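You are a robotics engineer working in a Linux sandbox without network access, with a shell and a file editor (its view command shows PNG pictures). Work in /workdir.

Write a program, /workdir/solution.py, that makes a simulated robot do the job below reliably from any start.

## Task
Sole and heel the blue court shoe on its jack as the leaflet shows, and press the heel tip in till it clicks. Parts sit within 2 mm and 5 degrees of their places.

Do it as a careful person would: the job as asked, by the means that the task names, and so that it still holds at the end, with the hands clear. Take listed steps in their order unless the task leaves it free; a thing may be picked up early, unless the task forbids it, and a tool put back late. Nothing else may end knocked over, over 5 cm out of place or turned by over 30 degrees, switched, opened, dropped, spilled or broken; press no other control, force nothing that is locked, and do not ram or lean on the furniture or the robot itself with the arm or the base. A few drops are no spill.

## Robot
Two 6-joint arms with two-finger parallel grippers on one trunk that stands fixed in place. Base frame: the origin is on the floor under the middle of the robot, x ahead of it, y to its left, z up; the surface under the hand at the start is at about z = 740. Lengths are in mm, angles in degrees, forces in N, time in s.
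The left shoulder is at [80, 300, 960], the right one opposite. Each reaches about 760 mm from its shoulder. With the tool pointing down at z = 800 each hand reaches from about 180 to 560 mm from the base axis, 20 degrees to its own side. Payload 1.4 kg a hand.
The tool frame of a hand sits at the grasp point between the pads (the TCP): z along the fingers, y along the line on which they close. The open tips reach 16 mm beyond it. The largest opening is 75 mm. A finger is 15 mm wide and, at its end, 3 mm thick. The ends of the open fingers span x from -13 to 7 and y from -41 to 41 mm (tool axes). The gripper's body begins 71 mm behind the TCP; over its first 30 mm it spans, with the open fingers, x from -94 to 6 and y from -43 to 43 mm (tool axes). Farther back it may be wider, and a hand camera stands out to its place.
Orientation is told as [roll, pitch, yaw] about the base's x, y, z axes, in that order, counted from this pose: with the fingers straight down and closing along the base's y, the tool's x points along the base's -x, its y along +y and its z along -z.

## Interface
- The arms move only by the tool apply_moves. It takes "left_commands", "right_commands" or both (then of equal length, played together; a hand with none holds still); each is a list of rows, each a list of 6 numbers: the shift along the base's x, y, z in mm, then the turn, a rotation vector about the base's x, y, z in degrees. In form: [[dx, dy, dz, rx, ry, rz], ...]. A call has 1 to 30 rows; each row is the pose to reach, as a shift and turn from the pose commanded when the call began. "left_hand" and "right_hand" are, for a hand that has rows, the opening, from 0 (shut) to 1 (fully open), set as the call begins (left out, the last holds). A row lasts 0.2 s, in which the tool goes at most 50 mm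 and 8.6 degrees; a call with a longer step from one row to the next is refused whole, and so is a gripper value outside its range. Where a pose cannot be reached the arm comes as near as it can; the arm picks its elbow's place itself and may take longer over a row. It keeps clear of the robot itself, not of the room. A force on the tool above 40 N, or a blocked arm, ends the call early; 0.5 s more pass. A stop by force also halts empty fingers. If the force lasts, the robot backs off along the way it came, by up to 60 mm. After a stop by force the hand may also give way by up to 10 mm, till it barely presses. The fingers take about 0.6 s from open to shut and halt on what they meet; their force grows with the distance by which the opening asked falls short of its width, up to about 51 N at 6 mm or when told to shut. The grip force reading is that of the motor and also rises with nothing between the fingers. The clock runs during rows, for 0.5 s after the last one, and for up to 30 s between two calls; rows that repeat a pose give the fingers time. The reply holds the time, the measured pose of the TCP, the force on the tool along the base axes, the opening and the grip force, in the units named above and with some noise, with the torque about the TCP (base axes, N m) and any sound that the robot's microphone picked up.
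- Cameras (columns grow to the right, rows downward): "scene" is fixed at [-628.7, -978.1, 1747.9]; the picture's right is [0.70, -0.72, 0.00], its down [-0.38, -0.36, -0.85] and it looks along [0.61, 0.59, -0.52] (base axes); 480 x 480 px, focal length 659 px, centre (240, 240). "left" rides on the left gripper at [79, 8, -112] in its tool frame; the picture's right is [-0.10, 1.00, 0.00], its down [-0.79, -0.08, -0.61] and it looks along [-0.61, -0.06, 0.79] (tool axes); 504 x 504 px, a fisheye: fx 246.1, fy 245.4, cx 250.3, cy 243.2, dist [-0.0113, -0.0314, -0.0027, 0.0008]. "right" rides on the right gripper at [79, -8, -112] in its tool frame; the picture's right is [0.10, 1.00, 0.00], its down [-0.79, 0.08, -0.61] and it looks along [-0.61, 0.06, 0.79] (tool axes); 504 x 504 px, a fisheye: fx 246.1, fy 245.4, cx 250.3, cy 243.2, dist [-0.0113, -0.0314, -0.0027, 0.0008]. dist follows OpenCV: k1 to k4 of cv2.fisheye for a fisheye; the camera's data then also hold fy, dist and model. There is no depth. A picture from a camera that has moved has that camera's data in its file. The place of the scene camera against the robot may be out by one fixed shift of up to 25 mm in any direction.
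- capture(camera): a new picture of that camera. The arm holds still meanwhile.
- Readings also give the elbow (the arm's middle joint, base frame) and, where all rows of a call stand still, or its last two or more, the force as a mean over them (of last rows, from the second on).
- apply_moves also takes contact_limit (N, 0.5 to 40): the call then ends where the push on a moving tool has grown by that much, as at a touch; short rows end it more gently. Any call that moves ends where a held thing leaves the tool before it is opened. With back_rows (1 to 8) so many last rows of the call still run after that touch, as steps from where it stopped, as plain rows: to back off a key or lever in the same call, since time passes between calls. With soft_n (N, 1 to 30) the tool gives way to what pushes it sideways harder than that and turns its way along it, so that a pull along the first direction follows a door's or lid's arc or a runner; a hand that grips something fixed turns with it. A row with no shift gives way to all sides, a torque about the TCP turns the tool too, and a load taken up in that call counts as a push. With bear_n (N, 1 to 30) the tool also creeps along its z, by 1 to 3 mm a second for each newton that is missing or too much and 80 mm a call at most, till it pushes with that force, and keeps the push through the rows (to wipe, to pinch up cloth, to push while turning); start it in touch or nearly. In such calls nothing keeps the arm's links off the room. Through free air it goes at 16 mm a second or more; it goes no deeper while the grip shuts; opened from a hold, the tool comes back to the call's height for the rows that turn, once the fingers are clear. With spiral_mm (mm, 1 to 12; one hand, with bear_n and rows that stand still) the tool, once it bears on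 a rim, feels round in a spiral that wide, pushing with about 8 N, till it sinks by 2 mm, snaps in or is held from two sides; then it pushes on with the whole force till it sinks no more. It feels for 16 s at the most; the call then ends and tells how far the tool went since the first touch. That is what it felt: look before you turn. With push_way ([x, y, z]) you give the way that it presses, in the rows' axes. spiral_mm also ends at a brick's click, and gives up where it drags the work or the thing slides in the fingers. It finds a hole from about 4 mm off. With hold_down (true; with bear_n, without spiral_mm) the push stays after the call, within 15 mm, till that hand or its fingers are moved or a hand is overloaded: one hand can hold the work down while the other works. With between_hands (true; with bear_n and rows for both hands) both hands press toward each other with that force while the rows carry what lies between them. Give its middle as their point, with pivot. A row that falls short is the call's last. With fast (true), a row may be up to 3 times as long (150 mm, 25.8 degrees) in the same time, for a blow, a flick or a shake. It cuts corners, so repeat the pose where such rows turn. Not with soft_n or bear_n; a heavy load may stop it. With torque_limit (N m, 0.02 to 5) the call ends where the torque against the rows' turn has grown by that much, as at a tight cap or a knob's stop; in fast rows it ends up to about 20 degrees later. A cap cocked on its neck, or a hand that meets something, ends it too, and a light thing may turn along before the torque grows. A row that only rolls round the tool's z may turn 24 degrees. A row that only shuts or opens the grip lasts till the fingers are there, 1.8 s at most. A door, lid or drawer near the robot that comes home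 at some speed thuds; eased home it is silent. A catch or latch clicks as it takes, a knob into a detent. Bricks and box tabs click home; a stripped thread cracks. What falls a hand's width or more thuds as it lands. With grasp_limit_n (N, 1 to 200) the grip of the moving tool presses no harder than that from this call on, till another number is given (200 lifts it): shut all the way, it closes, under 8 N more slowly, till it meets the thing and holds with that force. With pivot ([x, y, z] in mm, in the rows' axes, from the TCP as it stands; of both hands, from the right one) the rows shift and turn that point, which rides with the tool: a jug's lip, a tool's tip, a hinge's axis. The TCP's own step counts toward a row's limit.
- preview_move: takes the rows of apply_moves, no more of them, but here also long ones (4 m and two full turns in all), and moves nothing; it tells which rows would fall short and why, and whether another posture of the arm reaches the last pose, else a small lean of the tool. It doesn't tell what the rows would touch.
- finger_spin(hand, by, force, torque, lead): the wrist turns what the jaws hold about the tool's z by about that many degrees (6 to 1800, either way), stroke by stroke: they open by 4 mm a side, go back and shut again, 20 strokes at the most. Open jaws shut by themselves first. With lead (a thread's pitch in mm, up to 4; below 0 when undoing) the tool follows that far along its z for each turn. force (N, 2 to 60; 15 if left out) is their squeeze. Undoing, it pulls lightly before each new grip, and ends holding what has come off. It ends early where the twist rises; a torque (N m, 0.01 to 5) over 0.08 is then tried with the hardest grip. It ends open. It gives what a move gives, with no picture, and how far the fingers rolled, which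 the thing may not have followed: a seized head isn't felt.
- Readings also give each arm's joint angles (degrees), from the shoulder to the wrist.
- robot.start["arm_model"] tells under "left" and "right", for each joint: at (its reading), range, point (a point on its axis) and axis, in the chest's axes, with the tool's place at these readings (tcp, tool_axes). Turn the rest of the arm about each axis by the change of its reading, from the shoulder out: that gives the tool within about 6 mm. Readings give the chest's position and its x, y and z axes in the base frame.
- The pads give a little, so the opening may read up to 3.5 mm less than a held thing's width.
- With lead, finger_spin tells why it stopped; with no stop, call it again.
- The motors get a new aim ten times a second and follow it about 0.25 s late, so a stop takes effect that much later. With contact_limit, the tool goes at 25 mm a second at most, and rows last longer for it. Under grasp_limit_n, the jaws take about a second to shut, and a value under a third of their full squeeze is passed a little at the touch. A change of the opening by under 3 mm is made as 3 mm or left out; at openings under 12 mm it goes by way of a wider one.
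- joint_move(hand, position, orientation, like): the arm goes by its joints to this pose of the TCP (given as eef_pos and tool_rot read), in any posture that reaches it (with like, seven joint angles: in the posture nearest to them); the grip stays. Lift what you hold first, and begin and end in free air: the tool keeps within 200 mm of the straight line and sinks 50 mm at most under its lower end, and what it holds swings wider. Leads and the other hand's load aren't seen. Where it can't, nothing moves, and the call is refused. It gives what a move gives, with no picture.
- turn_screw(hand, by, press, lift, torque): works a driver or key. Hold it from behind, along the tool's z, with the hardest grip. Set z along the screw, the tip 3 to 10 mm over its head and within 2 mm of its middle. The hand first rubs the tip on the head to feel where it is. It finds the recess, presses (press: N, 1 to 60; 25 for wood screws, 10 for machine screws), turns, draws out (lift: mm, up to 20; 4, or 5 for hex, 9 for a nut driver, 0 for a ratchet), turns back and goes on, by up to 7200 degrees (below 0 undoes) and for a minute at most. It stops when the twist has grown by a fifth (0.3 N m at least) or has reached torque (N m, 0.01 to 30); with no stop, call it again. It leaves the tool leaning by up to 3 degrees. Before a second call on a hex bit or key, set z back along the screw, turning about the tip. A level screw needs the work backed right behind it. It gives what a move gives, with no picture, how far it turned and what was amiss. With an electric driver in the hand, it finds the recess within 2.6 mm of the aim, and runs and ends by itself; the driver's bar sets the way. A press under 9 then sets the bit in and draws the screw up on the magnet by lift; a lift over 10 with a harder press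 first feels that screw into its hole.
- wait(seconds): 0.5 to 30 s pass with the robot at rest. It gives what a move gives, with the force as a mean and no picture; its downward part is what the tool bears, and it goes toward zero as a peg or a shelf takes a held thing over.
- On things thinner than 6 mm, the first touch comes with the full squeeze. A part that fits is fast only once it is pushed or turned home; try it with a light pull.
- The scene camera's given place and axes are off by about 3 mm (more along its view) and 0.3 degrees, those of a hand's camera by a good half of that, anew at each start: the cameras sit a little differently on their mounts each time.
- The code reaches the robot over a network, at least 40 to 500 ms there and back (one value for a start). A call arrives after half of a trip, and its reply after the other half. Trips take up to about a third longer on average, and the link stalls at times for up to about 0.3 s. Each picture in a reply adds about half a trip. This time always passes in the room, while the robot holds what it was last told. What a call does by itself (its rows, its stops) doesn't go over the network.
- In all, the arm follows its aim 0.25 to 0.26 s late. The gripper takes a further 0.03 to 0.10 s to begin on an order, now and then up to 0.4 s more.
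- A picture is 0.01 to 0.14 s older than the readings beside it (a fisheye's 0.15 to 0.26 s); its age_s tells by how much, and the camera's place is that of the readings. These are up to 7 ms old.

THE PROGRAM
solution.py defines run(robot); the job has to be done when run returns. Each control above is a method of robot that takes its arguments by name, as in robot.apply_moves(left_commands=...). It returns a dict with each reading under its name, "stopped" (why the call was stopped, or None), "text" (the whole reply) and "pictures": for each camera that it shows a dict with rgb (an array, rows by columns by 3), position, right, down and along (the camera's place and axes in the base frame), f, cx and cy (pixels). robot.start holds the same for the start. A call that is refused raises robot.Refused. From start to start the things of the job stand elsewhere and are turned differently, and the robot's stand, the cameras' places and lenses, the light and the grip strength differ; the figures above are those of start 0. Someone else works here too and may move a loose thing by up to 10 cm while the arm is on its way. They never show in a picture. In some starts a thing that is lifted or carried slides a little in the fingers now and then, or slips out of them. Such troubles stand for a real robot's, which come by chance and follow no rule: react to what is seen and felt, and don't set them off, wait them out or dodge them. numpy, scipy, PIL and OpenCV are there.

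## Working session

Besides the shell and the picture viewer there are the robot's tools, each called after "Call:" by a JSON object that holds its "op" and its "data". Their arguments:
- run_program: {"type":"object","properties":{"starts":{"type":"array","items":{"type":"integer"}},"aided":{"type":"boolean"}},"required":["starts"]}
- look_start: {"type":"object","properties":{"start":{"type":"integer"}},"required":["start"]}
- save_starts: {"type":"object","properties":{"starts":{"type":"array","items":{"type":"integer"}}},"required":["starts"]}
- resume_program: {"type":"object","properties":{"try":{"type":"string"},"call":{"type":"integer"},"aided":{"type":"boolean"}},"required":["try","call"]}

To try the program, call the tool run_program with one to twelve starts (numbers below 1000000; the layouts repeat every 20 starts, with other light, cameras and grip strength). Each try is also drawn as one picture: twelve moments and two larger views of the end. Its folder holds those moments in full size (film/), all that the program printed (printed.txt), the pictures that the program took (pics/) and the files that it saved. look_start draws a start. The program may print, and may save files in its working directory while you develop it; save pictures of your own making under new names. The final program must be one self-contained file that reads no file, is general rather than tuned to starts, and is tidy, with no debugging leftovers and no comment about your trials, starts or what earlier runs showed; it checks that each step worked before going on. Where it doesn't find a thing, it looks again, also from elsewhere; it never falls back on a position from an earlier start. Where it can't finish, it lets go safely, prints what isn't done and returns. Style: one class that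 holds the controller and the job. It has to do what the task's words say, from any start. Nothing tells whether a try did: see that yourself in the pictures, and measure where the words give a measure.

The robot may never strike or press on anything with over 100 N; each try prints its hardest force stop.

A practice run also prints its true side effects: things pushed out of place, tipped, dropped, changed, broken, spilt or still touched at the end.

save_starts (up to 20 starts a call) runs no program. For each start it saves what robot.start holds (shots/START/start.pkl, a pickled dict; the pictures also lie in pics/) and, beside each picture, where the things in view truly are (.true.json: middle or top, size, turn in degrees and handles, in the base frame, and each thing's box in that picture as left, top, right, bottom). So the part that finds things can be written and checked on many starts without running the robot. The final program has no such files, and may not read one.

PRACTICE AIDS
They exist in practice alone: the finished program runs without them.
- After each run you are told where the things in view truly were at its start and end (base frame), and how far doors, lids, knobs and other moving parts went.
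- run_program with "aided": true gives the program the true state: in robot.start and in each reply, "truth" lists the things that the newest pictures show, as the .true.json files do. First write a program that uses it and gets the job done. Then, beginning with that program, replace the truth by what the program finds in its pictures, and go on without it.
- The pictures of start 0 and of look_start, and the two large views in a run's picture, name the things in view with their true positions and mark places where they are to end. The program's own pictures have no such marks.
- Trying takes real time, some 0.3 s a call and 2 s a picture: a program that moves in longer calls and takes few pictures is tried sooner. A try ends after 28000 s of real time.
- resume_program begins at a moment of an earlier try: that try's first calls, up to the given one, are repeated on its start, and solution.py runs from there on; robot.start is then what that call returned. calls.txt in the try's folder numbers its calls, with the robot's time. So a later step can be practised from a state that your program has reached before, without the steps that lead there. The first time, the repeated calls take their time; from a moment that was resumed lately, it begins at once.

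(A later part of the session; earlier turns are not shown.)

```bash
cd /workdir && cat src/e_c_find.py; cat wrapper.py harness.py tracing.py build.py sub.py; cut -c1-200 src/b_a_tables.py | head -30
```

```text
    # ------------------------------------------------------------ finding things

    def find_shoe(self):
        target = middle = np.array([450, 20, 865.])
        for hand, way in [('left', (.25, -.15, -1)), ('right', (.25, .15, -1)), ('left', (.5, -.5, -1)), ('right', (.5, .5, -1))] * 2:
            fit = self.view(hand, target, way, 290) and self.detect(self.views[-1:], 'shoe', middle, (190, 230), True)
            if fit and fit.score > .5:
                target = carry(fit.pose, MESH['shoe'].middle)
                fit = search(self.views[-1], 'shoe', fit.pose, doubt_about('shoe', fit.pose, 2, 2), self.random)
                if fit.quality > .7 and fit.points > 190:
                    break
            self.park(hand)
        else:
            raise RuntimeError('the shoe is not to be seen')
        level = frame([*fit.pose[:2, 3], SEAT_HEIGHT]) @ turn(Z, heading(fit.pose))
        self.put('shoe', level, doubt_about('shoe', level, [30, 30, .01], [.01, .01, 5]))
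        self.trust_fit(self.views[-1], hand, 'shoe', fit, doubt_about('shoe', np.eye(4), .5, .3))
        del self.fixtures['anything']
        floor = TABLE - SEAT_HEIGHT
        for name, T in (('bench', frame([-90, 0, floor])), ('leaflet', frame([31, 0, floor]) @ turn(Y, 31)),
                        ('rest', frame([-90, 190, -35])), ('board', frame([-90, -170, -60]))):
            self.fixtures[name] = self.pose('shoe') @ T
        return hand

    def accept(self, name, fit):
        self.put(name, fit.pose, fit.doubt + doubt_about(name, fit.pose, 1, .7))

    def rest_level(self, name):
        """Where a thing is seen to lie level at the height of a known support, take that as exact and return it."""
        T, middle = self.pose(name), MESH[name].middle
        for height in SUPPORTS[name]:
            if tilt(T) < 4 and abs(carry(T, middle)[2] - middle[2] - height) < 3:
                level = turn(Z, heading(T))
                level[:3, 3] = [*(carry(T, middle) - carry(level, middle))[:2], height]
                self.expect(name, level, [99, 99, .4], [.2, .2, 99])
                return height
        return None

    def survey_side(self, hand):
        """Find the things on one side of the shoe."""
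        s, homes = SIDE[hand], {name: home for name, home in HOMES.items() if home[0][1] * SIDE[hand] > 0}
        middle, self.views = np.mean([home[0] for home in homes.values()], 0), []
        for shift, way in (((0, 0, 0), (.2, 0, -1)), ((-40, 0, 0), (.5, .4 * s, -1)), ((30, 0, 0), (.4, -.5 * s, -1)),
                           ((-30, 30 * s, 0), (0, -.2 * s, -1))):
            self.view(hand, carry(self.pose('shoe'), middle + shift), way, 210)
            for name, (place, reach, square) in homes.items():
                if name not in self.poses and len(self.views) > (0 if square else 2):
                    fit = self.detect(self.views, name, carry(self.pose('shoe'), place), reach, square)
                    if fit and fit.score > .58:
                        self.accept(name, fit)
        for name in homes:
            if name in self.poses and self.rest_level(name) == SUPPORTS[name][0]:
                self.homes[name] = self.pose(name)

    def survey(self):
        """Find the shoe and the parts; seeing them from several sides also calibrates both arms."""
        for hand in SIDE:
            self.observe_fingers(prepare(self.robot.start['pictures'][hand]), hand)
        first = self.find_shoe()
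        for hand in (first, OTHER[first]):
            for way, distance in (((.2, -.3 * SIDE[hand], -1), 250), ((.3, -SIDE[hand], -1), 200), ((1, -.2 * SIDE[hand], -1), 210)):
                self.view(hand, carry(self.pose('shoe'), [MESH['shoe'].middle[0], 0, 20]), way, distance)
            self.survey_side(hand)
            self.park(hand)
        self.place_stands()

    def place_stands(self):
        for stand, offsets in STANDS.items():
            places = [np.r_[carry(T, MESH[name].middle + offsets[name])[:2], heading(T)] for name, T in self.homes.items() if name in offsets]
            x, y, angle = np.median(places, 0) if places else (*self.fixtures[stand][:2, 3], 0)
            self.fixtures[stand] = frame([x, y, TABLE + 8]) @ turn(Z, angle)

    def look_round(self, place, ways, distance, obstacle, pose):
        """Take pictures of a place with the nearer hand, keeping clear of what may stand there."""
        hand = 'left' if place[1] > .7 * self.pose('shoe')[1, 3] else 'right'
        self.fixtures[obstacle] = pose
        try:
            self.park(OTHER[hand])
            return hand if sum(self.view(hand, place, way * np.array([1, SIDE[hand], 1]), distance) for way in ways) else None
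        finally:
            del self.fixtures[obstacle]

    def confirm(self, name, guess):
        """Look closely from several sides where a part is thought to be. Tells whether it is there."""
        middle = carry(guess, MESH[name].middle)
        hand = self.look_round(middle, ((.1, 0, -1), (0, -.9, -1), (.9, 0, -1)), 110 + size_of(name) / 2.2, name, guess)
        fit = hand and self.identify(name, [(middle, self.views[::-1][:4])], hints=[guess])
        if not fit or fit.score < .57:
            return False
        self.accept(name, fit)
        self.look(hand, name)
        self.rest_level(name)
        return True

    def find(self, name):
        """Look for a part where it last was, then round there, then all over the bench. Tells whether it was found."""
        shoe, guess, self.views = self.pose('shoe'), self.poses.pop(name, None), []
        last = carry(shoe, HOMES[name][0]) if guess is None else carry(guess, MESH[name].middle)
        if guess is not None and self.distance(carry(guess, MESH[name].points), BOXES).min() < 12 and self.confirm(name, guess):
            return True
        tiles = carry(shoe, list(product((-170, -20), (-330, -190, -60, 60, 190, 330), (0,))))
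        places = [np.r_[p[:2], TABLE + 13] for p in sorted([last, *tiles], key=lambda p: np.linalg.norm((p - last)[:2]))]
        for ways in (((.2, 0, -1), (.5, .5, -1), (.3, -.5, -1)), ((-.2, .2, -1), (.9, 0, -1), (0, -.9, -1))):
            for place in places:
                self.views = []
                seen = self.look_round(place, ways, 220, 'anything', frame([shoe[0, 3] - 90, shoe[1, 3], TABLE + 30]))
                fit = seen and self.detect(self.views, name, place, (125, 125))
                if fit and fit.score > .44 and self.confirm(name, fit.pose):
                    return True
        return False

    def find_in_hand(self, name):
        """See afresh how a part sits in the fingers."""
        hand, self.views = self.holder_of[name], []
        for way in ((.2, SIDE[hand], -.3), (.7, SIDE[hand], -1)):
            self.view(OTHER[hand], self.middle(name), way, 130 + size_of(name) / 3)
        self.look(hand)
        fit = self.identify(name, [(self.middle(name), self.views)], hints=[self.pose(name)])
        if fit.score > .57:
            self.accept(name, fit)
            self.hand_over(name, hand)
        self.inspect(name)
import sys; sys.path.insert(0,'/workdir')
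from tracing import *
def run(robot):
    c=Traced(Logged(robot)); guarded(c,c.work)
"""dev only: logging proxy, fake robot, log loading"""
import os; os.environ['OMP_NUM_THREADS']='1'; os.environ['OPENBLAS_NUM_THREADS']='1'
import pickle,sys,time,glob,numpy as np,cv2
np.set_printoptions(suppress=True,precision=2,linewidth=200)
def pack(o):
    if 'pictures' not in o or not o['pictures']: return o
    return {**o,'pictures':{k:{**p,'rgb':cv2.imencode('.png',p['rgb'],[cv2.IMWRITE_PNG_COMPRESSION,1])[1]} for k,p in o['pictures'].items()}}
def unpack(o):
    if 'pictures' not in o or not o['pictures']: return o
    return {**o,'pictures':{k:{**p,'rgb':cv2.imdecode(p['rgb'],1)} for k,p in o['pictures'].items()}}
class Overtime(BaseException): pass
class Logged:
    limit=1500
    def __init__(s,r):
        s.r=r; s.start=r.start; s.Refused=r.Refused; s.f=open('log.pk','wb'); s.n=0; s.tag=''; s.t0=time.time(); s.put('start',{},r.start)
    def put(s,n,k,o): pickle.dump((n,k,pack(o),s.tag),s.f); s.f.flush()
    def __getattr__(s,n):
        def f(**k):
            if time.time()-s.t0>s.limit: raise Overtime
            o=s.last=getattr(s.r,n)(**k); s.n+=1; s.put(n,k,o); return o
        return f
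def load(run):
    f=open(glob.glob(f'/workdir/runs/{run}/log.pk')[0],'rb'); L=[]
    while True:
        try: n,k,o,t=pickle.load(f)
        except EOFError: return L
        L.append((n,k,unpack(o),t))
class Fake:
    """ideal kinematic robot that checks rows"""
    class Refused(Exception): pass
    def __init__(s,n):
        import cobbler as c; s.c=c; s.start=pickle.load(open(f'/workdir/shots/{n}/start.pkl','rb')); s.o=dict(s.start); s.clock=0
        s.T={h:c.arm_chain(h,c.read_joints(h,s.start))[0] for h in c.SIDE}
        import json; s.truth=[t for k in ('scene','left','right') for t in json.load(open(f'/workdir/shots/{n}/pics/000_{k}.true.json'))['things']]; s.start['truth']=s.truth
    def apply_moves(s,**k):
        c=s.c; s.o=dict(s.o,pictures={})
        for h in c.SIDE:
            if h+'_commands' not in k: continue
            r=np.array(k[h+'_commands']); assert 1<=len(r)<=30; s.clock+=.2*len(r)+.7
            T=c.frame(s.T[h][:3,3]+r[:,:3],c.Rotation.from_rotvec(r[:,3:],degrees=True).as_matrix()@s.T[h][:3,:3]); A=np.r_[[s.T[h]],T]
            assert np.linalg.norm(np.diff(A[:,:3,3],axis=0),axis=1).max()<50 and np.linalg.norm(c.rotation_vector(A[1:]@c.inverse(A[:-1])),axis=1).max()<8.6
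            s.T[h]=T[-1]; q=c.arm_joints(h,T); assert c.joint_room(q).min()>-2,q/c.DEG; g=-c.SIDE[h]
            s.o[h+'_eef_pos']=T[-1,:3,3]; s.o[h+'_joint angles']=np.insert(q[-1]/c.DEG*[g,1,1,1,g,g]+[0,0,0,0,90,0],2,0)
            if h+'_hand' in k: s.o[h+'_opening']=75*k[h+'_hand']
        s.o['clock']=s.clock; return s.o
    def wait(s,seconds): s.clock+=seconds; return s.o
    def capture(s,camera): s.clock+=1; return {'pictures':{camera:s.start['pictures'][camera]},'truth':s.truth}
"""dev only: a Cobbler that logs what it does to trace.txt and pickles estimates"""
from replay import *
import traceback
def f(a,d=1): return '['+' '.join(('%.'+str(d)+'f')%x for x in np.ravel(a))+']'
def where(k,T): return '%s t%.0f h%.0f'%(f(carry(T,core_of(k)),0),tilt(T),heading(T))
class Traced(Cobbler):
    def __init__(s,r):
        super().__init__(r); s.opened(); s.cur=None; s.tr={}
    def opened(s): s.out=open('trace.txt','w'); s.est=open('est.pk','wb'); s.t0=time.time()
    def say(s,*a): print(s.robot.n,*a,file=s.out,flush=True)
    def __getstate__(s): return {k:v for k,v in vars(s).items() if k not in('robot','out','est','lens','views')}
    def checkpoint(s): pickle.dump(s.__getstate__(),open(f'state{s.robot.n}.pk','wb'))
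    def status(s):
        k=s.cur
        if k not in s.poses: return ''
        if k in s.holder_of:
            T=inverse(s.grip)@inverse(s.poses[k]) if hasattr(s,'grip') else np.eye(4); o='in %s %s'%(f(carry(T,13*Z)-13*Z),f(rotation_vector(T),0))
        else: o='at '+where(k,s.pose(k))
        if np.abs(s.offsets(k)[:,:2]).max()<25: o+=' off %s r%s'%(f(s.offsets(k)),f(rotation_vector(inverse(s.pose('shoe'))@s.pose(k))))
        return o
    def observe(s,view,hand,name,loose=False):
        v=super().observe(view,hand,name,loose)
        if (v.points>12 and (not v.good or name in('shoe',s.cur))) or loose: s.fits.append('%s%s %.2f/%d'%(name[:3],'' if v.good else '!',v.quality,v.points))
        return v
    def look(s,hand,loose=None):
        t=time.process_time(); s.fits=[]; r=super().look(hand,loose); tr=truths(s.robot.last).get(s.cur)
        s.say(' look',hand[0],' '.join(s.fits),'|',s.status(),'| T %s t%.0f h%.0f'%(f(tr['centre']),tr.get('tilt',0),tr['yaw']%360-180) if tr else '')
        v=s.views[-1]; pickle.dump((s.robot.n,hand,v.pose,{k:s.pose(k) for k in [*s.poses,*SIDE]},v.balls,dict(s.opening),dict(s.q),dict(s.lag),s.state.copy(),s.cur),s.est); s.est.flush()
        return r
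    def note(s,o):
        super().note(o); x=[l for l in o['text'].split('\n') if not l.startswith(('clock','left','right','chest','stops so far'))]
        if x: s.say('  REPLY',x)
    def glide(s,hand,goal,way=Z):
        super().glide(hand,goal,way); s.say('  glide',hand[0],f(s.pose(hand)[:3,3]-goal[:3,3]))
    def slide(s,hand,goal,step=6):
        a=s.pose(hand); super().slide(hand,goal,step); s.say('  slide',hand[0],f(goal[:3,3]-a[:3,3]),'miss',f(s.pose(hand)[:3,3]-goal[:3,3]),'F',f(s.reply[hand+'_wrist_force'],0))
    def try_travel(s,hand,goal,opening=None):
        t=time.process_time(); r=super().try_travel(hand,goal,opening); s.say(' travel',hand[0],f(goal[:3,3],0),'miss '+f(s.pose(hand)[:3,3]-goal[:3,3],0) if r else 'NO WAY','%.1fs'%(time.process_time()-t)); return r
    def set_fingers(s,hand,o):
        super().set_fingers(hand,o); s.say(' fingers',hand[0],'%.1f ->'%o,s.opening[hand],s.reply[hand+'_finger_force'])
    def identify(s,name,spots,square=False,hints=()):
        t=time.process_time(); r=super().identify(name,spots,square,hints); s.say(' identify',name,r and 'score %.2f/%d at %s'%(r.score,r.points,where(name,r.pose)),'%.1fs'%(time.process_time()-t)); return r
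    def pick(s,name,hand,grip,width):
        s.grip=grip; s.say('PICK',name,hand,'way',f(grip[:3,2],2),'close',f(grip[:3,1],2),'at',f(carry(grip,13*Z),0),'width %.1f'%width); return super().pick(name,hand,grip,width)
    def fit(s,name,base,seat): s.say('FIT',name,base); return super().fit(name,base,seat)
    def send(s,hand,aims,opening=None):
        r=super().send(hand,aims,opening)
        if getattr(s,'pressing',0): s.say('   push',f(s.pose(hand)[:3,3]),'F',f(s.reply[hand+'_wrist_force'],0),s.opening[hand])
        return r
    def press(s,hand):
        s.say('PRESS',hand); s.pressing=1
        try: return super().press(hand)
        finally: s.pressing=0
    def advance(s,name):
        s.checkpoint(); s.say('ADVANCE',name)
        try: return super().advance(name)
        except (RuntimeError,s.robot.Refused) as e: s.say('MISHAP',e); raise
    def mount(s,name): s.cur=name; s.checkpoint(); s.say('MOUNT',name,'clock',s.reply['clock'],'real %.0f'%(time.time()-s.t0)); return super().mount(name)
def announce(n):
    def g(s,*a,**k):
        s.say(n.upper(),*[x for x in a if isinstance(x,str)]); return getattr(Cobbler,n)(s,*a,**k)
    setattr(Traced,n,g)
for n in ('set_down','put_aside','press_tip','find','confirm','find_in_hand','retreat','clear_hands','release','thread'): announce(n)
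def guarded(c,job):
    try: job()
    except Overtime: print('dev cap'); c.say('OVERTIME')
    except Exception: t=traceback.format_exc(); c.say(t); print(t[-300:])
    c.say('END clock',c.reply['clock'],'real %.0f'%(time.time()-c.t0))
def resumed(robot,run,n):
    c=Traced.__new__(Traced); c.__dict__.update(pickle.load(open(f'/workdir/runs/{run}/state{n}.pk','rb'))); c.robot=Logged(robot); c.robot.n=n
    c.opened(); c.views=[]; c.lens=prepare(unpack(pickle.load(open(f'/workdir/runs/{run}/log.pk','rb'))[2])['pictures']['left']) if 0 else prepare(pickle.load(open('/workdir/shots/0/start.pkl','rb'))['pictures']['left']); return c
import glob
open('/workdir/cobbler.py','w').write(''.join(open(f).read() for f in sorted(glob.glob('/workdir/src/[a-z]_*.py'))))
def sub(p,a,b):
    p=p if '/' in p or p.endswith('.py') else __import__('glob').glob(f'/workdir/src/{p}_*.py')[0]
    s=open(p).read(); assert s.count(a)==1,(p,a,s.count(a)); open(p,'w').write(s.replace(a,b))


# ---------------------------------------------------------------- shapes of the shoe and its parts
# Every part is given in its final place. The origin lies on the post's axis at the heel seat,
# x runs from the toe to the heel and z up.

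ARCH = np.array([-126.85, -31.73, 39.4])  # x of both bends and the rise between them
PINS = np.array([  # x, y and top of the three locating pins
    (-182.05, 2.82, 50.55), (-148.03, 2.82, 50.71), (-95.99, -3.06, 34.39)])
PIN = np.array([1.97, 1.09, 1.53])  # radius, radius at the top, length of the taper
POST = np.array([  # half sizes, half sizes at the top, heights of chamfer and top, bore
    6.05, 4.07, 4.82, 3.19, 38.6, 41.81, 1.92])
HOLES = np.array([2.43, 6.3, 4.3])  # radius of a pin hole, half sizes of a slot
RIM = np.array([2.5])  # height of the rim round the insole
HEEL = np.array([  # D-shaped sections from the seat up; the last is also that of plate and tip
    (-29.07, -13.86, 27.1, 28.04, 27.4, 0.78), (-24.51, -10.43, 23.35, 23.87, 23.28, 0.78),
    (-21.28, -8.4, 20.14, 20.48, 20.17, 0.77), (-18.86, -8.01, 17.69, 17.21, 17.96, 0.75),
    (-18.1, -10.1, 16.72, 17.45, 16.96, 0.76)])
TIP_PIN = np.array([1.54, 12, 1])  # radius, length, length of the point
TIP_BEVEL = .95
HOLDER = np.array([10.9, 10.9, 15.3, 2.34])  # half sizes, height, radius of the hole
INSOLE = np.array([  # outlines, counter-clockwise
    (-190, -8.8), (-185.6, -10.1), (-181.7, -12.1), (-178.4, -15), (-174.3, -16.6), (-169.9, -17.1), (-165.8, -17.9),
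    (-161.7, -20), (-157.8, -21.6), (-153.9, -23.5), (-149.9, -23.2), (-145.6, -23.6), (-141.2, -23.9),
    (-137.4, -26), (-133.1, -27.5), (-128.9, -26.7), (-124.8, -25.2), (-120.4, -25.5), (-116, -26.1),
    (-111.8, -25.2), (-107.5, -24.3), (-103.5, -22.4), (-99.4, -21.9), (-95.3, -22.2), (-91.5, -20.6),
    (-87.6, -18.7), (-83.5, -17.3), (-79.2, -15.8), (-75.2, -16.7), (-71.1, -17.5), (-66.8, -16.3), (-62.7, -14.8),
    (-58.4, -14.3), (-54.2, -15.4), (-49.8, -15), (-45.6, -13.9), (-41.3, -13), (-37.1, -12.3), (-32.8, -13.1),
    (-28.5, -14.3), (-24.5, -13.9), (-20.2, -12.7), (-15.8, -12.7), (-11.4, -14), (-2.9, -12.1), (-5.5, -3),
    (-10.5, -1.5), (-9, 2.4), (-4.1, 5.8), (-6.9, 11.1), (-11.8, 12.9), (-15.7, 14.2), (-20, 13.7), (-24.1, 12.4),
```

```bash
cd /workdir && cat src/c_vision.py
```

```text
# ---------------------------------------------------------------- fitting shapes to pictures

TINT = {  # weights of log red, green and blue under which a thing stands out from the bench
    'shoe': (.7, .3, -.3), 'shank': (.2, .4, .4), 'cork': (1, .2, -.4), 'sole': (1, .2, -.4), 'tread': (-2, 0, 1.6),
    'heel': (-.8, -.8, 1.5), 'plate': (.8, .6, -.8), 'tip': (-.9, -.3, .2), 'holder': (.4, .4, .2)}
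STANCES = {  # pitch angles at which a part can lie
    'shank': (0, -22, 165), 'cork': (0, 180), 'sole': (0, -12, 166), 'tread': (0, 180), 'heel': (0, 180, -105),
    'plate': (0,), 'tip': (0, -34, 180)}


def prepare(picture):
    rgb = picture['rgb'].astype(np.float32)
    mixed = cv2.GaussianBlur(rgb @ np.float32([(.35, .5, .15), (.7, -.6, -.1), (-.25, -.45, .7)]).T, (0, 0), .7)
    return Record(focal=np.array([picture['f'], picture['fy']]), centre=np.array([picture['cx'], picture['cy']]) + .5,
                  bend=np.r_[np.flip(picture['dist']), 1], tones={0: np.log(rgb + 20)}, pose=None, solids={}, balls=None,
                  slopes=[cv2.Scharr(mixed, -1, *way, scale=1 / 32) for way in ((1, 0), (0, 1))])


def project(view, points):
    r = np.hypot(points[..., 0], points[..., 1]) + 1e-9
    angle = np.arctan2(r, points[..., 2])
    radius = angle * np.polyval(view.bend, np.minimum(angle, 1.3) ** 2)
    return points[..., :2] * (radius / r)[..., None] * view.focal + view.centre


def sample(image, pixels):
    u = pixels.astype(np.float32)
    return cv2.remap(image, u[..., 0], u[..., 1], cv2.INTER_LINEAR, borderMode=cv2.BORDER_REPLICATE)


def in_picture(view, pixels):
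    """Which pixels lie in the lens's circle and are not covered by the gripper's body."""
    u, v = np.moveaxis(pixels - view.centre, -1, 0)
    return (np.hypot(u, v) < 236) & ((v < 52) | (np.abs(u) > 175))


def behind(points, triangles, slack=1.2):
    """Which points (camera frame) lie behind one of the triangles."""
    a, b, c = triangles.astype(np.float32).swapaxes(0, 1)
    volume = (np.cross(a, b) * c).sum(1)
    u, v, w = (points.astype(np.float32) @ (np.cross(p, q) * np.sign(volume)[:, None]).T for p, q in ((a, b), (b, c), (c, a)))
    nearer = (1 - slack / np.linalg.norm(points, axis=1)).astype(np.float32)[:, None]
    return ((u > 0) & (v > 0) & (w > 0) & ((u + v + w) * nearer > np.abs(volume))).any(1)


def covered(view, points, name=None):
    """Which points (camera frame) are hidden by the other things or by the other arm."""
    ray, far = unit(points), np.linalg.norm(points, axis=1)
    if not len(points):
        return far > 0
    along = np.minimum(ray @ view.balls[:, :3].T, far[:, None])
    hidden = (((ray[:, None] * along[..., None] - view.balls[:, :3]) ** 2).sum(2) < view.balls[:, 3] ** 2).any(1)
    for other, triangles in view.solids.items():
        corners = unit(triangles.reshape(-1, 3))
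        middle = unit(corners.mean(0))
        near = ~hidden & (ray @ middle > (corners @ middle).min())
        if other != name and near.any():
            hidden[near] = behind(points[near], triangles)
    return hidden


def outline(view, name, shape_, pose):
    """The edge points of a thing that a picture should show: pixels, outward normals, weights and slopes by the twist."""
    T = inverse(view.pose) @ pose
    R, points = T[:3, :3], carry(T, shape_.points)
    facing = (shape_.normals * (inverse(T)[:3, 3] - shape_.points)).sum(2) > 0
    border = facing[0] != facing[1]
    i = np.flatnonzero((border | (shape_.sharp & facing.all(0))) & (points[:, 2] > 20))
    i = i[in_picture(view, project(view, points[i]))]
    i = i[~behind(points[i], carry(T, shape_.triangles))]
    exposed = ~covered(view, points[i], name)
    i, share = i[exposed], exposed.sum() / max(1, len(i))
    pixels = project(view, points[i])
    slope = np.stack([project(view, points[i] + .01 * axis) - pixels for axis in R.T], 2) / .01
    along, outward = ((slope @ way[i, :, None])[..., 0] for way in (shape_.along, shape_.outward))
    normals = unit(along)[:, ::-1] * [1, -1]
    normals *= np.where((normals * outward).sum(1) < 0, -1, 1)[:, None]
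    clear = border[i] | (shape_.kind[i] == MARK)
    weight = shape_.weight[i] * np.minimum(1, np.linalg.norm(along, axis=1) * shape_.length[i] / 2.2) * np.where(clear, 1, .5)
    return Record(index=i, share=share, pixels=pixels, normals=normals, weight=weight, clear=clear, bold=clear & (shape_.kind[i] != PLAIN),
                  slope=np.concatenate([slope, -slope @ skew(shape_.points[i])], 2))


def match(view, edge, reach):
    """For each edge point the way to the picture's edge along its normal, how distinct that is and its polarity."""
    n, t = edge.normals, edge.normals[:, ::-1] * [1, -1]
    s = np.arange(-np.ceil(2.5 * reach + 1), np.ceil(2.5 * reach + 1) + .1, .5)
    line = edge.pixels[:, None] + s[:, None] * n[:, None]
    gx, gy = (sum(sample(g, line + k * t[:, None]) for k in (-.8, .8)) / 2 for g in view.slopes)
    across, aside = (gx * way[:, 0, None, None] + gy * way[:, 1, None, None] for way in (n, t))
    strength = np.linalg.norm(across, axis=2)
    before, peak, after = strength[:, :-2], strength[:, 1:-1], strength[:, 2:]
    is_peak = (peak >= before) & (peak > after)
    place = s[1:-1] + is_peak * .25 * (before - after) / np.minimum(before - 2 * peak + after, -1e-6)
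    merit = np.maximum(peak - .8 * np.linalg.norm(aside, axis=2)[:, 1:-1], 0) ** 2 * is_peak
    merit = merit / (merit + 4) * np.sqrt(peak / (strength.max(1, keepdims=True) + 1e-6))
    gap, shift = (way @ edge.pixels.T - (way * edge.pixels).sum(1)[:, None] for way in (n, t))
    twin = (np.abs(shift) < 2) & (np.abs(n @ n.T) > .85) & (np.abs(gap) > .35 + .3 * np.abs(shift))
    low, high = np.where(twin & (gap < 0), gap, -99).max(1), np.where(twin & (gap > 0), gap, 99).min(1)
    if reach < 1.6:
        merit *= (place > low[:, None] / 2) & (place < high[:, None] / 2)
    best = np.arange(len(n)), (merit * np.exp(-.5 * (place / reach) ** 2)).argmax(1)
    return Record(way=place[best], merit=merit[best], alone=np.clip((np.minimum(-low, high) - .5) / 2.5, .1, 1),
                  polarity=np.tanh(across[:, 1:-1, 0][best] / 15))


def evidence(view, name, body, pose, reach):
    """What the edges of one picture within this reach tell about a thing's twist, and how well they fit."""
    edge = outline(view, name, body, pose)
    if len(edge.index) < 8:
        return Record(curvature=np.zeros((6, 6)), pull=np.zeros(6), quality=0, points=0, share=0)
    found = match(view, edge, reach)
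    weight = edge.weight * found.merit * found.alone / (1 + (found.way / (.7 * reach)) ** 2) ** 2 / .8 ** 2
    A = np.c_[(edge.normals[:, None] @ edge.slope)[:, 0], found.polarity, edge.clear]
    H, g = A.T @ (A * weight[:, None]), A.T @ (weight * found.way)
    glare = H[:6, 6:] @ np.linalg.inv(H[6:, 6:] + np.diag([1 / .3 ** 2, 1 / .15 ** 2]))
    hits, counted = np.minimum(1, found.merit / .6) * np.exp(-(found.way / 1.2) ** 2), edge.weight * edge.clear
    return Record(curvature=H[:6, :6] - glare @ H[6:, :6], pull=g[:6] - glare @ g[6:],
                  quality=counted @ hits / (counted.sum() + 1), points=counted.sum(), share=edge.share)


def refine(views, name, body, pose, doubt, reaches=(2.2, 1.5, 1.1, 1)):
    """The pose that best fits the edges near a guess, with what the pictures tell about it."""
    moved = np.zeros(6)
    for reach in reaches:
        fits = [evidence(view, name, body, pose, reach) for view in views]
        curvature, pull = sum(fit.curvature for fit in fits), sum(fit.pull for fit in fits)
        step = np.linalg.solve(np.eye(6) + doubt @ curvature, doubt @ pull - moved)
        pose, moved = pose @ screw(step), moved + step
    return Record(**{**vars(fits[0]), 'pose': pose, 'curvature': curvature, 'pull': pull - curvature @ step})


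def blurred(view, width):
    level = int(width / .75)
    if level not in view.tones:
        view.tones[level] = cv2.GaussianBlur(view.tones[0], (0, 0), level * .4)
    return view.tones[level]


def standing_out(name, step):
    return .6 * np.tanh(step @ np.float32(TINT[name]) / .4) + .4 * np.tanh(np.sqrt((step * step) @ np.float32([1, 1, 1])) / .5)


def contrast(view, name, pose, twists, width):
    """How well a thing stands out by its tint, for each of many small twists of its pose."""
    edge = outline(view, name, MESH[name], pose)
    i = np.flatnonzero(edge.bold)
    if len(i) < 6:
        return np.zeros(len(twists))
    i = i[::len(i) // 70 + 1]
    points, out = MESH[name].points[edge.index[i]], edge.normals[i] * width
    pixels = project(view, carry(inverse(view.pose) @ pose, points + twists[:, None, :3] - points @ skew(twists[:, 3:])))
    score = standing_out(name, sample(blurred(view, width), pixels - out) - sample(blurred(view, width), pixels + out))
    return score @ edge.weight[i] / (edge.weight[i].sum() + 3)


def blur_of(view, name, pose, doubt):
    """By how many pixels a thing's edges may be off."""
    edge = outline(view, name, MESH[name], pose)
    A = (edge.normals[:, None] @ edge.slope)[:, 0]
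    return np.sqrt(((A @ doubt) * A).sum() / max(1, len(A)))


def close_in(view, name, pose, doubt, random):
    """Narrow a vague pose down by trying many poses, till its edges are within reach."""
    for _ in range(6):
        blur = blur_of(view, name, pose, doubt)
        if blur < 1.5:
            break
        draws = random.normal(size=(1000, 6))
        twists = draws @ np.linalg.cholesky(doubt + np.diag(spread(.01, .01) ** 2)).T
        score = contrast(view, name, pose, twists, np.clip(blur / 1.8, 1.5, 9)) - .004 * (draws ** 2).sum(1)
        best = twists[np.argsort(-score)[:25]]
        pose, doubt = pose @ screw(best[:8].mean(0)), np.cov(best.T) + .08 * doubt
    return pose


def search(view, name, pose, doubt, random, tries=3):
    """The best fit of a thing within the doubt about its pose."""
    fits = [refine([view], name, MESH[name], pose, doubt)]
    if blur_of(view, name, pose, doubt) > 1.2:
        while len(fits) <= tries and not any(fit.quality > .82 for fit in fits):
            start = close_in(view, name, pose, doubt, random)
            fits.append(refine([view], name, MESH[name], start, doubt, (3, 2.2, 1.5, 1.1, 1)))
    return max(fits, key=lambda fit: fit.quality * fit.points / (fit.points + 5))


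def doubt_about(name, pose, shift, degrees):
    """Covariance of a thing's twist, from the spread of its middle and its turn along the axes that pose is given in."""
    A = adjoint(frame(MESH[name].middle, pose[:3, :3].T))
    return A @ np.diag(spread(shift, degrees) ** 2) @ A.T


def weigh(views, name, pose):
    """Follow one guess through several pictures: the pose that they agree on, and how well it fits them."""
    size, slack = size_of(name), doubt_about(name, pose, 1, .4)
    doubt = doubt_about(name, pose, 3, 300 / size + 1)
    joint = refine(views, name, MESH[name], pose, doubt, (5, 4, 3, 3, 2.2, 2.2, 1.5))
    doubt = np.linalg.inv(np.linalg.inv(doubt) + joint.curvature / 4) + slack
    fits = [refine([view], name, MESH[name], joint.pose, doubt, (2, 1.2, 1)) for view in views]
    points = np.array([fit.points for fit in fits])
    scores = np.array([min(1, fit.share + .2) * (.7 * fit.quality + .3 * contrast(view, name, fit.pose, np.zeros((1, 6)), 2)[0])
                       for fit, view in zip(fits, views)])
    return Record(pose=joint.pose, doubt=doubt, score=points @ scores / (points.sum() + 4), points=points.sum(), views=views)


def blobs(views, name, grid, free):
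    """Points of a level grid (3 mm apart) where a patch of the thing's tint and size shows, the clearest first."""
    size, scores, count = np.ptp(MESH[name].points[:, 1]) / 3, [], .5
    for view in views:
        points = carry(inverse(view.pose), grid)
        pixels = project(view, points)
        shown = free & in_picture(view, pixels)
        shown[shown] = ~covered(view, points[shown], name)
        tone = sample(view.tones[0] @ np.float32(TINT[name]), pixels)
        inner, outer = (cv2.GaussianBlur(tone * shown, (0, 0), s) / (cv2.GaussianBlur(shown * 1., (0, 0), s) + 1e-3)
                        for s in (size / 4, size / 1.5))
        scores.append((inner - outer) * shown)
        count = count + shown
    score = sum(scores) / count
    peaks = (score > .03) & (score >= cv2.dilate(score, np.ones((int(size) | 1,) * 2)))
    order = np.argsort(-score[peaks])[:4]
    sharpness = [s[peaks].clip(0, .3) / np.linalg.norm(grid[peaks] - v.pose[:3, 3], axis=1) ** 2 for s, v in zip(scores, views)]
    return [(grid[peaks][k], [views[j] for j in np.argsort([-s[k] for s in sharpness])]) for k in order]


def silhouette(views, name, poses, width):
    """How well a thing's outline stands out in several pictures, over a width in mm, for each of many poses."""
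    body, sums = MESH[name], np.zeros((2, len(poses)))
    i = np.flatnonzero((body.kind != PLAIN) & (body.weight > .5))
    i = i[::len(i) // 75 + 1]
    for view in views:
        T = inverse(view.pose) @ poses
        eye = inverse(T)[:, :3, 3]
        first, second = (eye @ n[i].T > (n[i] * body.points[i]).sum(1) for n in body.normals)
        k, j = np.nonzero((first != second) | (first & (body.kind[i] == MARK)))
        ray = eye[k] - body.points[i[j]]
        out = np.cross(body.along[i[j]], unit(ray))
        weight = np.linalg.norm(out, axis=1)
        out *= (width * np.sign((out * body.outward[i[j]]).sum(1)) / (weight + 1e-6))[:, None]
        pixels = project(view, np.einsum('kab,skb->ska', T[k, :3, :3], np.array([-ray - out, out - ray])))
        weight *= in_picture(view, pixels[0])
        u, v = np.moveaxis(pixels.clip(0, len(view.tones[0]) - 1) + .5, -1, 0).astype(int)
        inner, outer = blurred(view, width * view.focal[0] / np.linalg.norm(T[0, :3, 3]))[v, u]
        sums += [np.bincount(k, w, len(poses)) for w in (weight * standing_out(name, inner - outer), weight)]
    return sums[0] / (sums[1] + 4 * len(views))


def trial_turns(name, square, random, count=4000):
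    """Turns that a thing may have: about square to the robot, or else any in which it can lie or lean."""
    if square:
        return turn(Z, random.normal(size=count // 2) * 10)
    shaken = random.normal(size=(count, 3)) * np.where(np.arange(count) % 2, 4, 90 if name in ('heel', 'tip') else 12)[:, None]
    return (turn(Z, random.uniform(0, 360, count)) @ turn(Y, random.choice(STANCES[name], count))
            @ frame(axes=Rotation.from_rotvec(shaken * DEG).as_matrix()))


def look_alikes(name):
    """Turns of a part about its own middle that leave its outline much the same."""
    centre = frame(core_of(name))
    turns = [turn(Z, a) @ turn(X, b) for b in (0, 180)[:len(STANCES[name])] for a in range(0, 360, 90 if name in PARTS[4:] else 180)]
    return centre @ np.array(turns[1:]) @ inverse(centre)


def anneal(views, name, spot, poses, random):
    """Breed poses of a thing round this spot, from these turns, till they match the pictures. Gives the distinct best."""
    size, middle = np.ptp(MESH[name].points, axis=0), MESH[name].middle
    poses = frame(spot + random.normal(size=(len(poses), 3)) * [3, 3, 5]) @ poses
    poses = poses @ frame(random.normal(size=(len(poses), 3)) * size * [.13, .13, 0])
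    for width in size[0] ** .5 * np.array([.85, .7, .55, .42, .32, .24, .18, .14]):
        score = silhouette(views, name, poses @ frame(-middle), width)
        order = np.argsort(-score)[:400]
        turns = poses[order, :3, :3].reshape(-1, 9)
        rank = np.tril(turns @ turns.T > 1 + 2 * np.cos(30 * DEG), -1).sum(1)
        best = order[np.argsort(.006 * rank - score[order])[:60]]
        found = [(score[k], poses[k] @ frame(-middle)) for k in order[rank == 0]]
        steps = random.normal(size=(12, len(best), 6)) * (width * .3 + .4) * np.linspace(0, 1.5, 12)[:, None, None] ** .5
        poses = (poses[best] @ frame(steps[..., :3], Rotation.from_rotvec(steps[..., 3:].reshape(-1, 3) * 2.5 / size[0])
                                     .as_matrix().reshape(12, -1, 3, 3))).reshape(-1, 4, 4)
    return found
```

```bash
cd /workdir && ls runs | tail -20; grep -E "MOUNT|END" runs/015_start0/trace.txt; awk '/MOUNT tip/{p=1} p' runs/015_start0/trace.txt | grep -v "^[0-9]*   glide" | cut -c1-210 | head -120
```

```text
012_start4
013_start20
013_start21
013_start22
013_start23
013_start24
013_start28
013_start29
013_start31
013_start34
013_start35
013_start36
013_start38
014_start0
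014_start1
014_start17
014_start2
015_start0
015_start17
015_start4
32 MOUNT shank clock 52.3 real 83
80 MOUNT cork clock 109.1 real 198
120 MOUNT sole clock 162.4 real 297
178 MOUNT tread clock 234.0 real 405
216 MOUNT heel clock 285.2 real 486
251 MOUNT plate clock 329.7 real 553
288 MOUNT tip clock 378.0 real 627
660 END clock 885.3 real 1877
288 MOUNT tip clock 378.0 real 627
288 RETREAT
288 FIND tip
288 CONFIRM tip
289  travel l [340 300 970] miss [0 -2 -6] 0.0s
290  travel r [382 -304 785] miss [-2 1 -4] 0.4s
291  look r  |  | T [321.0 -311.0 750.0] t180 h25
292  travel r [324 -274 816] miss [4 -0 2] 0.3s
293  look r  |  | T [362.0 -292.0 750.0] t180 h13
294  travel r [373 -294 805] miss [-1 -1 -2] 0.0s
295  look r  |  | T [362.0 -292.0 750.0] t180 h13
295  identify tip score 0.32/234 at [312 -308 758] t47 h31 1.1s
296  travel r [346 -327 855] miss [-1 3 -1] 0.0s
297  look r  |  | T [362.0 -292.0 750.0] t180 h13
298  travel r [316 -280 846] miss [2 -2 -2] 0.0s
299  look r  |  | T [362.0 -292.0 750.0] t180 h13
300  travel r [301 -401 837] miss [-1 1 0] 0.0s
301  look r  |  | T [362.0 -292.0 750.0] t180 h13
301  identify tip score 0.86/185 at [358 -291 744] t179 h116 1.9s
301 CONFIRM tip
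302  travel r [390 -339 785] miss [0 -1 1] 0.0s
303  look r  |  | T [362.0 -292.0 750.0] t180 h13
304  travel r [391 -253 805] miss [0 -3 3] 0.4s
305  look r  |  | T [362.0 -292.0 750.0] t180 h13
306  travel r [413 -293 794] miss [-1 -2 -3] 0.0s
307  look r  |  | T [362.0 -292.0 750.0] t180 h13
307  identify tip score 0.83/320 at [358 -291 744] t179 h-93 1.3s
308  look r tip 0.89/89 | at [358 -291 744] t179 h-146 | T [362.0 -292.0 750.0] t180 h13
308 ADVANCE tip
308 PICK tip right way [-0.00 0.00 1.00] close [1.00 -0.00 0.00] at [-1 -1 44] width 34.9
309  travel r [359 -290 804] miss [-1 -0 2] 0.4s
310  look r tip 0.90/78 | at [358 -291 744] t179 h150 | T [362.0 -292.0 750.0] t180 h13
312  look r tip 0.89/84 | at [358 -291 745] t179 h101 | T [362.0 -292.0 750.0] t180 h13
313  fingers r 45.9 -> 46.0 0.1
315  look r tip 0.88/87 | at [358 -291 744] t179 h77 | T [362.0 -292.0 750.0] t180 h13
317  look r tip 0.81/89 | at [358 -291 744] t179 h70 | T [362.0 -292.0 750.0] t180 h13
318  fingers r 0.0 -> 31.9 51.2
319   slide r [0.3 0.1 35.0] miss [1.1 -0.8 -0.6] F [-1 -0 -2]
320  look r tip 0.86/62 | in [2.1 -0.1 -1.9] [-2 1 -3] | T [363.0 -292.0 785.0] t180 h13
320 ADVANCE tip
322  travel r [431 72 961] miss [3 -1 2] 0.6s
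323  look r tip 0.86/61 | in [2.3 -0.1 -2.4] [-2 2 -2] | T [444.0 76.0 964.0] t94 h-121
323 PICK tip left way [0.77 0.00 -0.64] close [0.00 1.00 0.00] at [-5 0 51] width 35.0
324  travel l [441 130 1010] miss [-0 4 -0] 0.0s
325  look l tip 0.78/47 | in [2.8 -2.2 8.0] [99 -94 -47] | T [444.0 76.0 964.0] t94 h-121
326  look r tip 0.87/61 | in [4.2 -3.0 9.0] [99 -93 -46] | T [444.0 76.0 964.0] t94 h-121
328  look l tre! 0.13/13 tip 0.75/46 | in [1.9 -1.6 7.4] [100 -94 -47] | T [444.0 76.0 964.0] t94 h-121
329  look r tip 0.80/63 | in [2.2 -2.0 8.0] [99 -94 -48] | T [444.0 76.0 964.0] t94 h-121
330  fingers l 46.0 -> 46.0 0.1
332  look l tre! 0.18/12 tip 0.79/48 | in [1.6 -1.5 7.6] [99 -95 -47] | T [443.0 77.0 964.0] t94 h-121
333  look r tip 0.73/64 | in [1.7 -1.6 7.8] [99 -95 -47] | T [443.0 77.0 964.0] t94 h-121
335  look l tip 0.76/47 | in [1.5 -1.5 7.7] [98 -96 -46] | T [443.0 77.0 964.0] t94 h-121
336  look r tip 0.78/65 | in [2.5 -2.1 8.3] [100 -92 -48] | T [443.0 77.0 963.0] t94 h-121
337  fingers l 0.0 -> 33.0 49.4
338  fingers r 44.5 -> 44.5 0.0
339   slide r [-6.5 -49.5 2.8] miss [-1.1 1.1 -3.5] F [0 1 -1]
340  look l sho 0.62/14 tre! 0.44/61 tip 0.74/59 | in [-0.5 0.2 0.5] [0 0 1] | T [443.0 76.0 963.0] t94 h-128
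341  look r tip 0.77/75 | in [0.2 0.2 -0.1] [1 -1 -2] | T [443.0 76.0 963.0] t94 h-128
341 ADVANCE tip
342  travel r [340 -300 970] miss [-1 3 -5] 0.0s
342 FIT tip shoe
343  travel l [494 -28 940] miss [-1 0 7] 0.6s
344  look l sho 0.74/19 tip 0.75/60 | in [-0.6 0.6 -2.0] [0 -6 -0] off [-1.6 -0.2 42.7 -1.7 -0.1 41.3] r[-2.2 5.3 0.5] | T [517.0 -31.0 927.0] t3 h-1
346  travel r [565 -42 923] miss [2 -1 7] 0.5s
347  look l sho 0.55/20 tip 0.75/61 | in [-0.5 0.3 -2.1] [-0 -6 -0] off [-2.5 -0.5 22.2 -2.5 -0.7 21.9] r[-0.2 1.0 -0.7] | T [515.0 -32.0 908.0] t4 h-2
348  look r sho! 0.26/18 sol! 0.39/53 tip 0.94/42 | in [1.3 -0.8 -1.0] [0 -4 -1] off [-1.2 0.9 24.2 -1.2 0.7 24.7] r[0.8 -1.7 -0.6] | T [515.0 -32.0 907.0] t4 h-2
349   slide l [2.0 -0.6 -4.6] miss [0.4 1.2 -1.0] F [-2 2 -1]
350  look l sho! 0.36/20 tip 0.81/61 | in [-0.1 -0.1 -2.5] [0 -6 0] off [-0.5 -0.7 16.4 -0.5 -0.6 15.7] r[-1.2 2.3 0.4] | T [517.0 -32.0 902.0] t2 h-1
351  look r tip 0.84/43 | in [-0.0 -0.3 -1.5] [1 -4 -1] off [-0.2 -0.0 17.0 -0.2 0.0 17.1] r[0.1 -0.4 0.1] | T [517.0 -32.0 902.0] t2 h-1
351 THREAD tip
357  look l sho 0.58/18 tip 0.82/61 | in [-0.3 -0.1 -2.4] [-0 -7 -0] off [-0.8 -0.4 12.9 -0.8 -0.5 12.0] r[-1.5 3.1 -0.2] | T [517.0 -31.0 898.0] t2 h-1
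358  look r tip 0.84/43 | in [0.0 -0.4 -1.3] [0 -3 -1] off [0.0 0.3 13.7 0.0 0.4 13.8] r[-0.4 -0.5 0.1] | T [517.0 -31.0 898.0] t2 h-1
359   slide l [0.2 -0.5 -6.3] miss [0.5 0.2 3.9] F [-2 1 1]
360  look l sho! 0.50/15 tip 0.84/59 | in [-0.4 -0.1 -2.3] [-0 -7 -0] off [-0.3 -0.8 10.6 -0.3 -0.8 9.7] r[-1.3 3.2 -0.2] | T [517.0 -32.0 896.0] t2 h-1
361  look r tip 0.86/42 | in [0.2 -0.3 -1.5] [0 -4 -1] off [0.5 -0.0 11.4 0.5 -0.0 11.2] r[-0.1 0.6 -0.0] | T [517.0 -32.0 896.0] t2 h-1
362   slide l [0.0 0.0 8.0] miss [-1.6 0.6 -5.7] F [1 -0 -1]
363  look l sho! 0.50/19 tip 0.83/61 | in [-0.3 -0.0 -2.4] [-1 -7 -0] off [-1.8 0.7 12.6 -1.8 0.6 11.6] r[-0.7 3.9 -0.3] | T [516.0 -31.0 898.0] t1 h-1
364  look r tip 0.76/43 | in [0.2 -0.4 -1.6] [0 -3 -1] off [-0.8 1.3 13.4 -0.8 1.4 13.3] r[0.3 0.5 0.2] | T [516.0 -31.0 898.0] t1 h-1
366  look l sho 0.52/18 tip 0.82/61 | in [-0.2 -0.1 -2.6] [-0 -7 -0] off [-0.6 -0.6 14.6 -0.7 -0.5 13.6] r[-1.0 3.6 0.1] | T [517.0 -32.0 900.0] t1 h-1
367  look r tip 0.87/43 | in [0.2 -0.4 -1.4] [0 -4 -1] off [-0.1 0.2 15.5 -0.1 0.2 15.3] r[0.2 0.6 -0.0] | T [517.0 -32.0 900.0] t1 h-1
368   slide l [-0.3 -0.1 -8.3] miss [-0.4 0.6 2.2] F [-2 -1 4]
369  look l sho 0.62/15 tip 0.84/58 | in [-0.3 -0.1 -2.3] [-0 -7 -0] off [-1.2 -0.2 8.5 -1.2 -0.2 7.8] r[-0.9 2.8 0.1] | T [516.0 -31.0 894.0] t2 h-1
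370  look r tip 0.82/41 | in [0.3 -0.3 -1.6] [0 -4 -1] off [-0.4 0.6 9.4 -0.4 0.7 9.3] r[0.5 0.3 0.3] | T [516.0 -31.0 894.0] t2 h-1
371   slide l [0.2 -0.2 -11.5] miss [-0.9 -0.2 7.8] F [-3 0 5]
372  look l sho 0.58/13 tip 0.81/56 | in [-0.2 -0.1 -2.4] [0 -7 0] off [-0.8 -0.2 5.3 -0.8 -0.1 4.8] r[-0.6 1.8 0.3] | T [516.0 -32.0 891.0] t3 h-1
373  look r tip 0.79/41 | in [0.1 -0.5 -1.2] [-0 -4 -2] off [-0.4 0.6 6.3 -0.4 0.4 6.7] r[0.7 -1.2 -1.0] | T [516.0 -32.0 891.0] t3 h-1
374   slide l [1.0 -0.4 -10.1] miss [-1.1 0.3 10.0] F [-4 4 2]
375  look l sho 0.61/14 tip 0.81/55 | in [-0.4 -0.2 -2.2] [-0 -7 -0] off [-1.1 -0.3 5.5 -1.1 -0.1 4.9] r[-1.1 2.3 0.8] | T [516.0 -32.0 891.0] t3 h0
376  look r tip 0.82/41 | in [-0.2 -0.0 -0.7] [-1 -3 -3] off [-0.8 0.3 6.5 -0.8 -0.1 6.8] r[0.4 -1.3 -1.3] | T [516.0 -32.0 891.0] t3 h0
377   slide l [1.4 -0.2 -13.3] miss [-0.7 -0.2 13.1] F [-6 3 4]
378  look l sho 0.54/12 tip 0.82/55 | in [-0.6 -0.1 -1.9] [-1 -6 -1] off [-1.0 -0.5 5.4 -1.1 -0.2 4.7] r[-1.2 2.8 1.0] | T [516.0 -32.0 891.0] t2 h1
379  look r tip 0.80/40 | in [-0.2 -0.4 -1.2] [0 -4 -1] off [-0.3 0.3 6.1 -0.3 0.7 6.1] r[-0.2 0.2 1.6] | T [516.0 -32.0 891.0] t2 h1
379 PRESS left
380    push [491.3 -27.8 907.6] F [-1 -0 7] 33.6
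381    push [489.5 -27.6 905.3] F [-1 1 8] 33.6
382    push [488.3 -27.6 902.5] F [0 -0 13] 33.6
383   REPLY stopped in row 3 (left hand): the arm was blocked; the commanded pose is now the measured one ['stops so far: 1', 'stopped in row 3 (left hand): the arm was blocked; the commanded pose is now the me
383    push [491.2 -29.2 907.8] F [-1 -0 2] 33.6
384   REPLY None ['stops so far: 1']
384    push [491.5 -28.6 907.3] F [-1 0 1] 33.6
384 RELEASE tip
385   REPLY None ['stops so far: 1']
385  fingers l 44.6 -> 44.6 0.0
386   REPLY None ['stops so far: 1']
386   slide l [0.0 0.0 35.0] miss [-3.8 1.1 -10.4] F [0 -0 -1]
387  look l tip 0.76/66 | at [506 -29 893] t10 h1 off [0.3 -0.4 2.5 0.1 -0.3 5.2] r[0.5 -9.7 0.2] | T [516.0 -32.0 889.0] t2 h1
388  look r tip 0.69/62 | at [508 -29 893] t10 h0 off [2.3 -0.5 1.9 2.1 -0.6 4.6] r[0.5 -9.6 -0.4] | T [516.0 -32.0 889.0] t2 h1
388 ADVANCE tip
389   REPLY None ['stops so far: 1']
389  travel l [340 300 970] miss [-1 2 -8] 0.4s
389 PICK tip right way [0.46 0.00 -0.89] close [0.00 1.00 0.00] at [-5 0 50] width 35.0
390   REPLY None ['stops so far: 1']
390  travel r [495 -29 951] miss [0 -1 -5] 0.3s
391  look r tip 0.86/73 | at [508 -29 893] t10 h0 off [2.5 -0.3 1.9 2.2 -0.4 4.7] r[0.7 -10.1 -0.2] | T [516.0 -32.0 889.0] t2 h1
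392   REPLY None ['stops so far: 1']
393  look r tip 0.87/73 | at [508 -29 893] t10 h0 off [2.5 -0.3 2.0 2.2 -0.3 4.8] r[0.9 -10.3 0.0] | T [516.0 -32.0 889.0] t2 h1
394   REPLY None ['stops so far: 1']
394  fingers r 46.0 -> 46.0 0.1
395   REPLY None ['stops so far: 1']
396  look r tip 0.69/73 | at [508 -29 893] t10 h0 off [2.5 -0.3 2.0 2.2 -0.4 4.9] r[0.8 -10.5 -0.1] | T [516.0 -32.0 889.0] t2 h1
```

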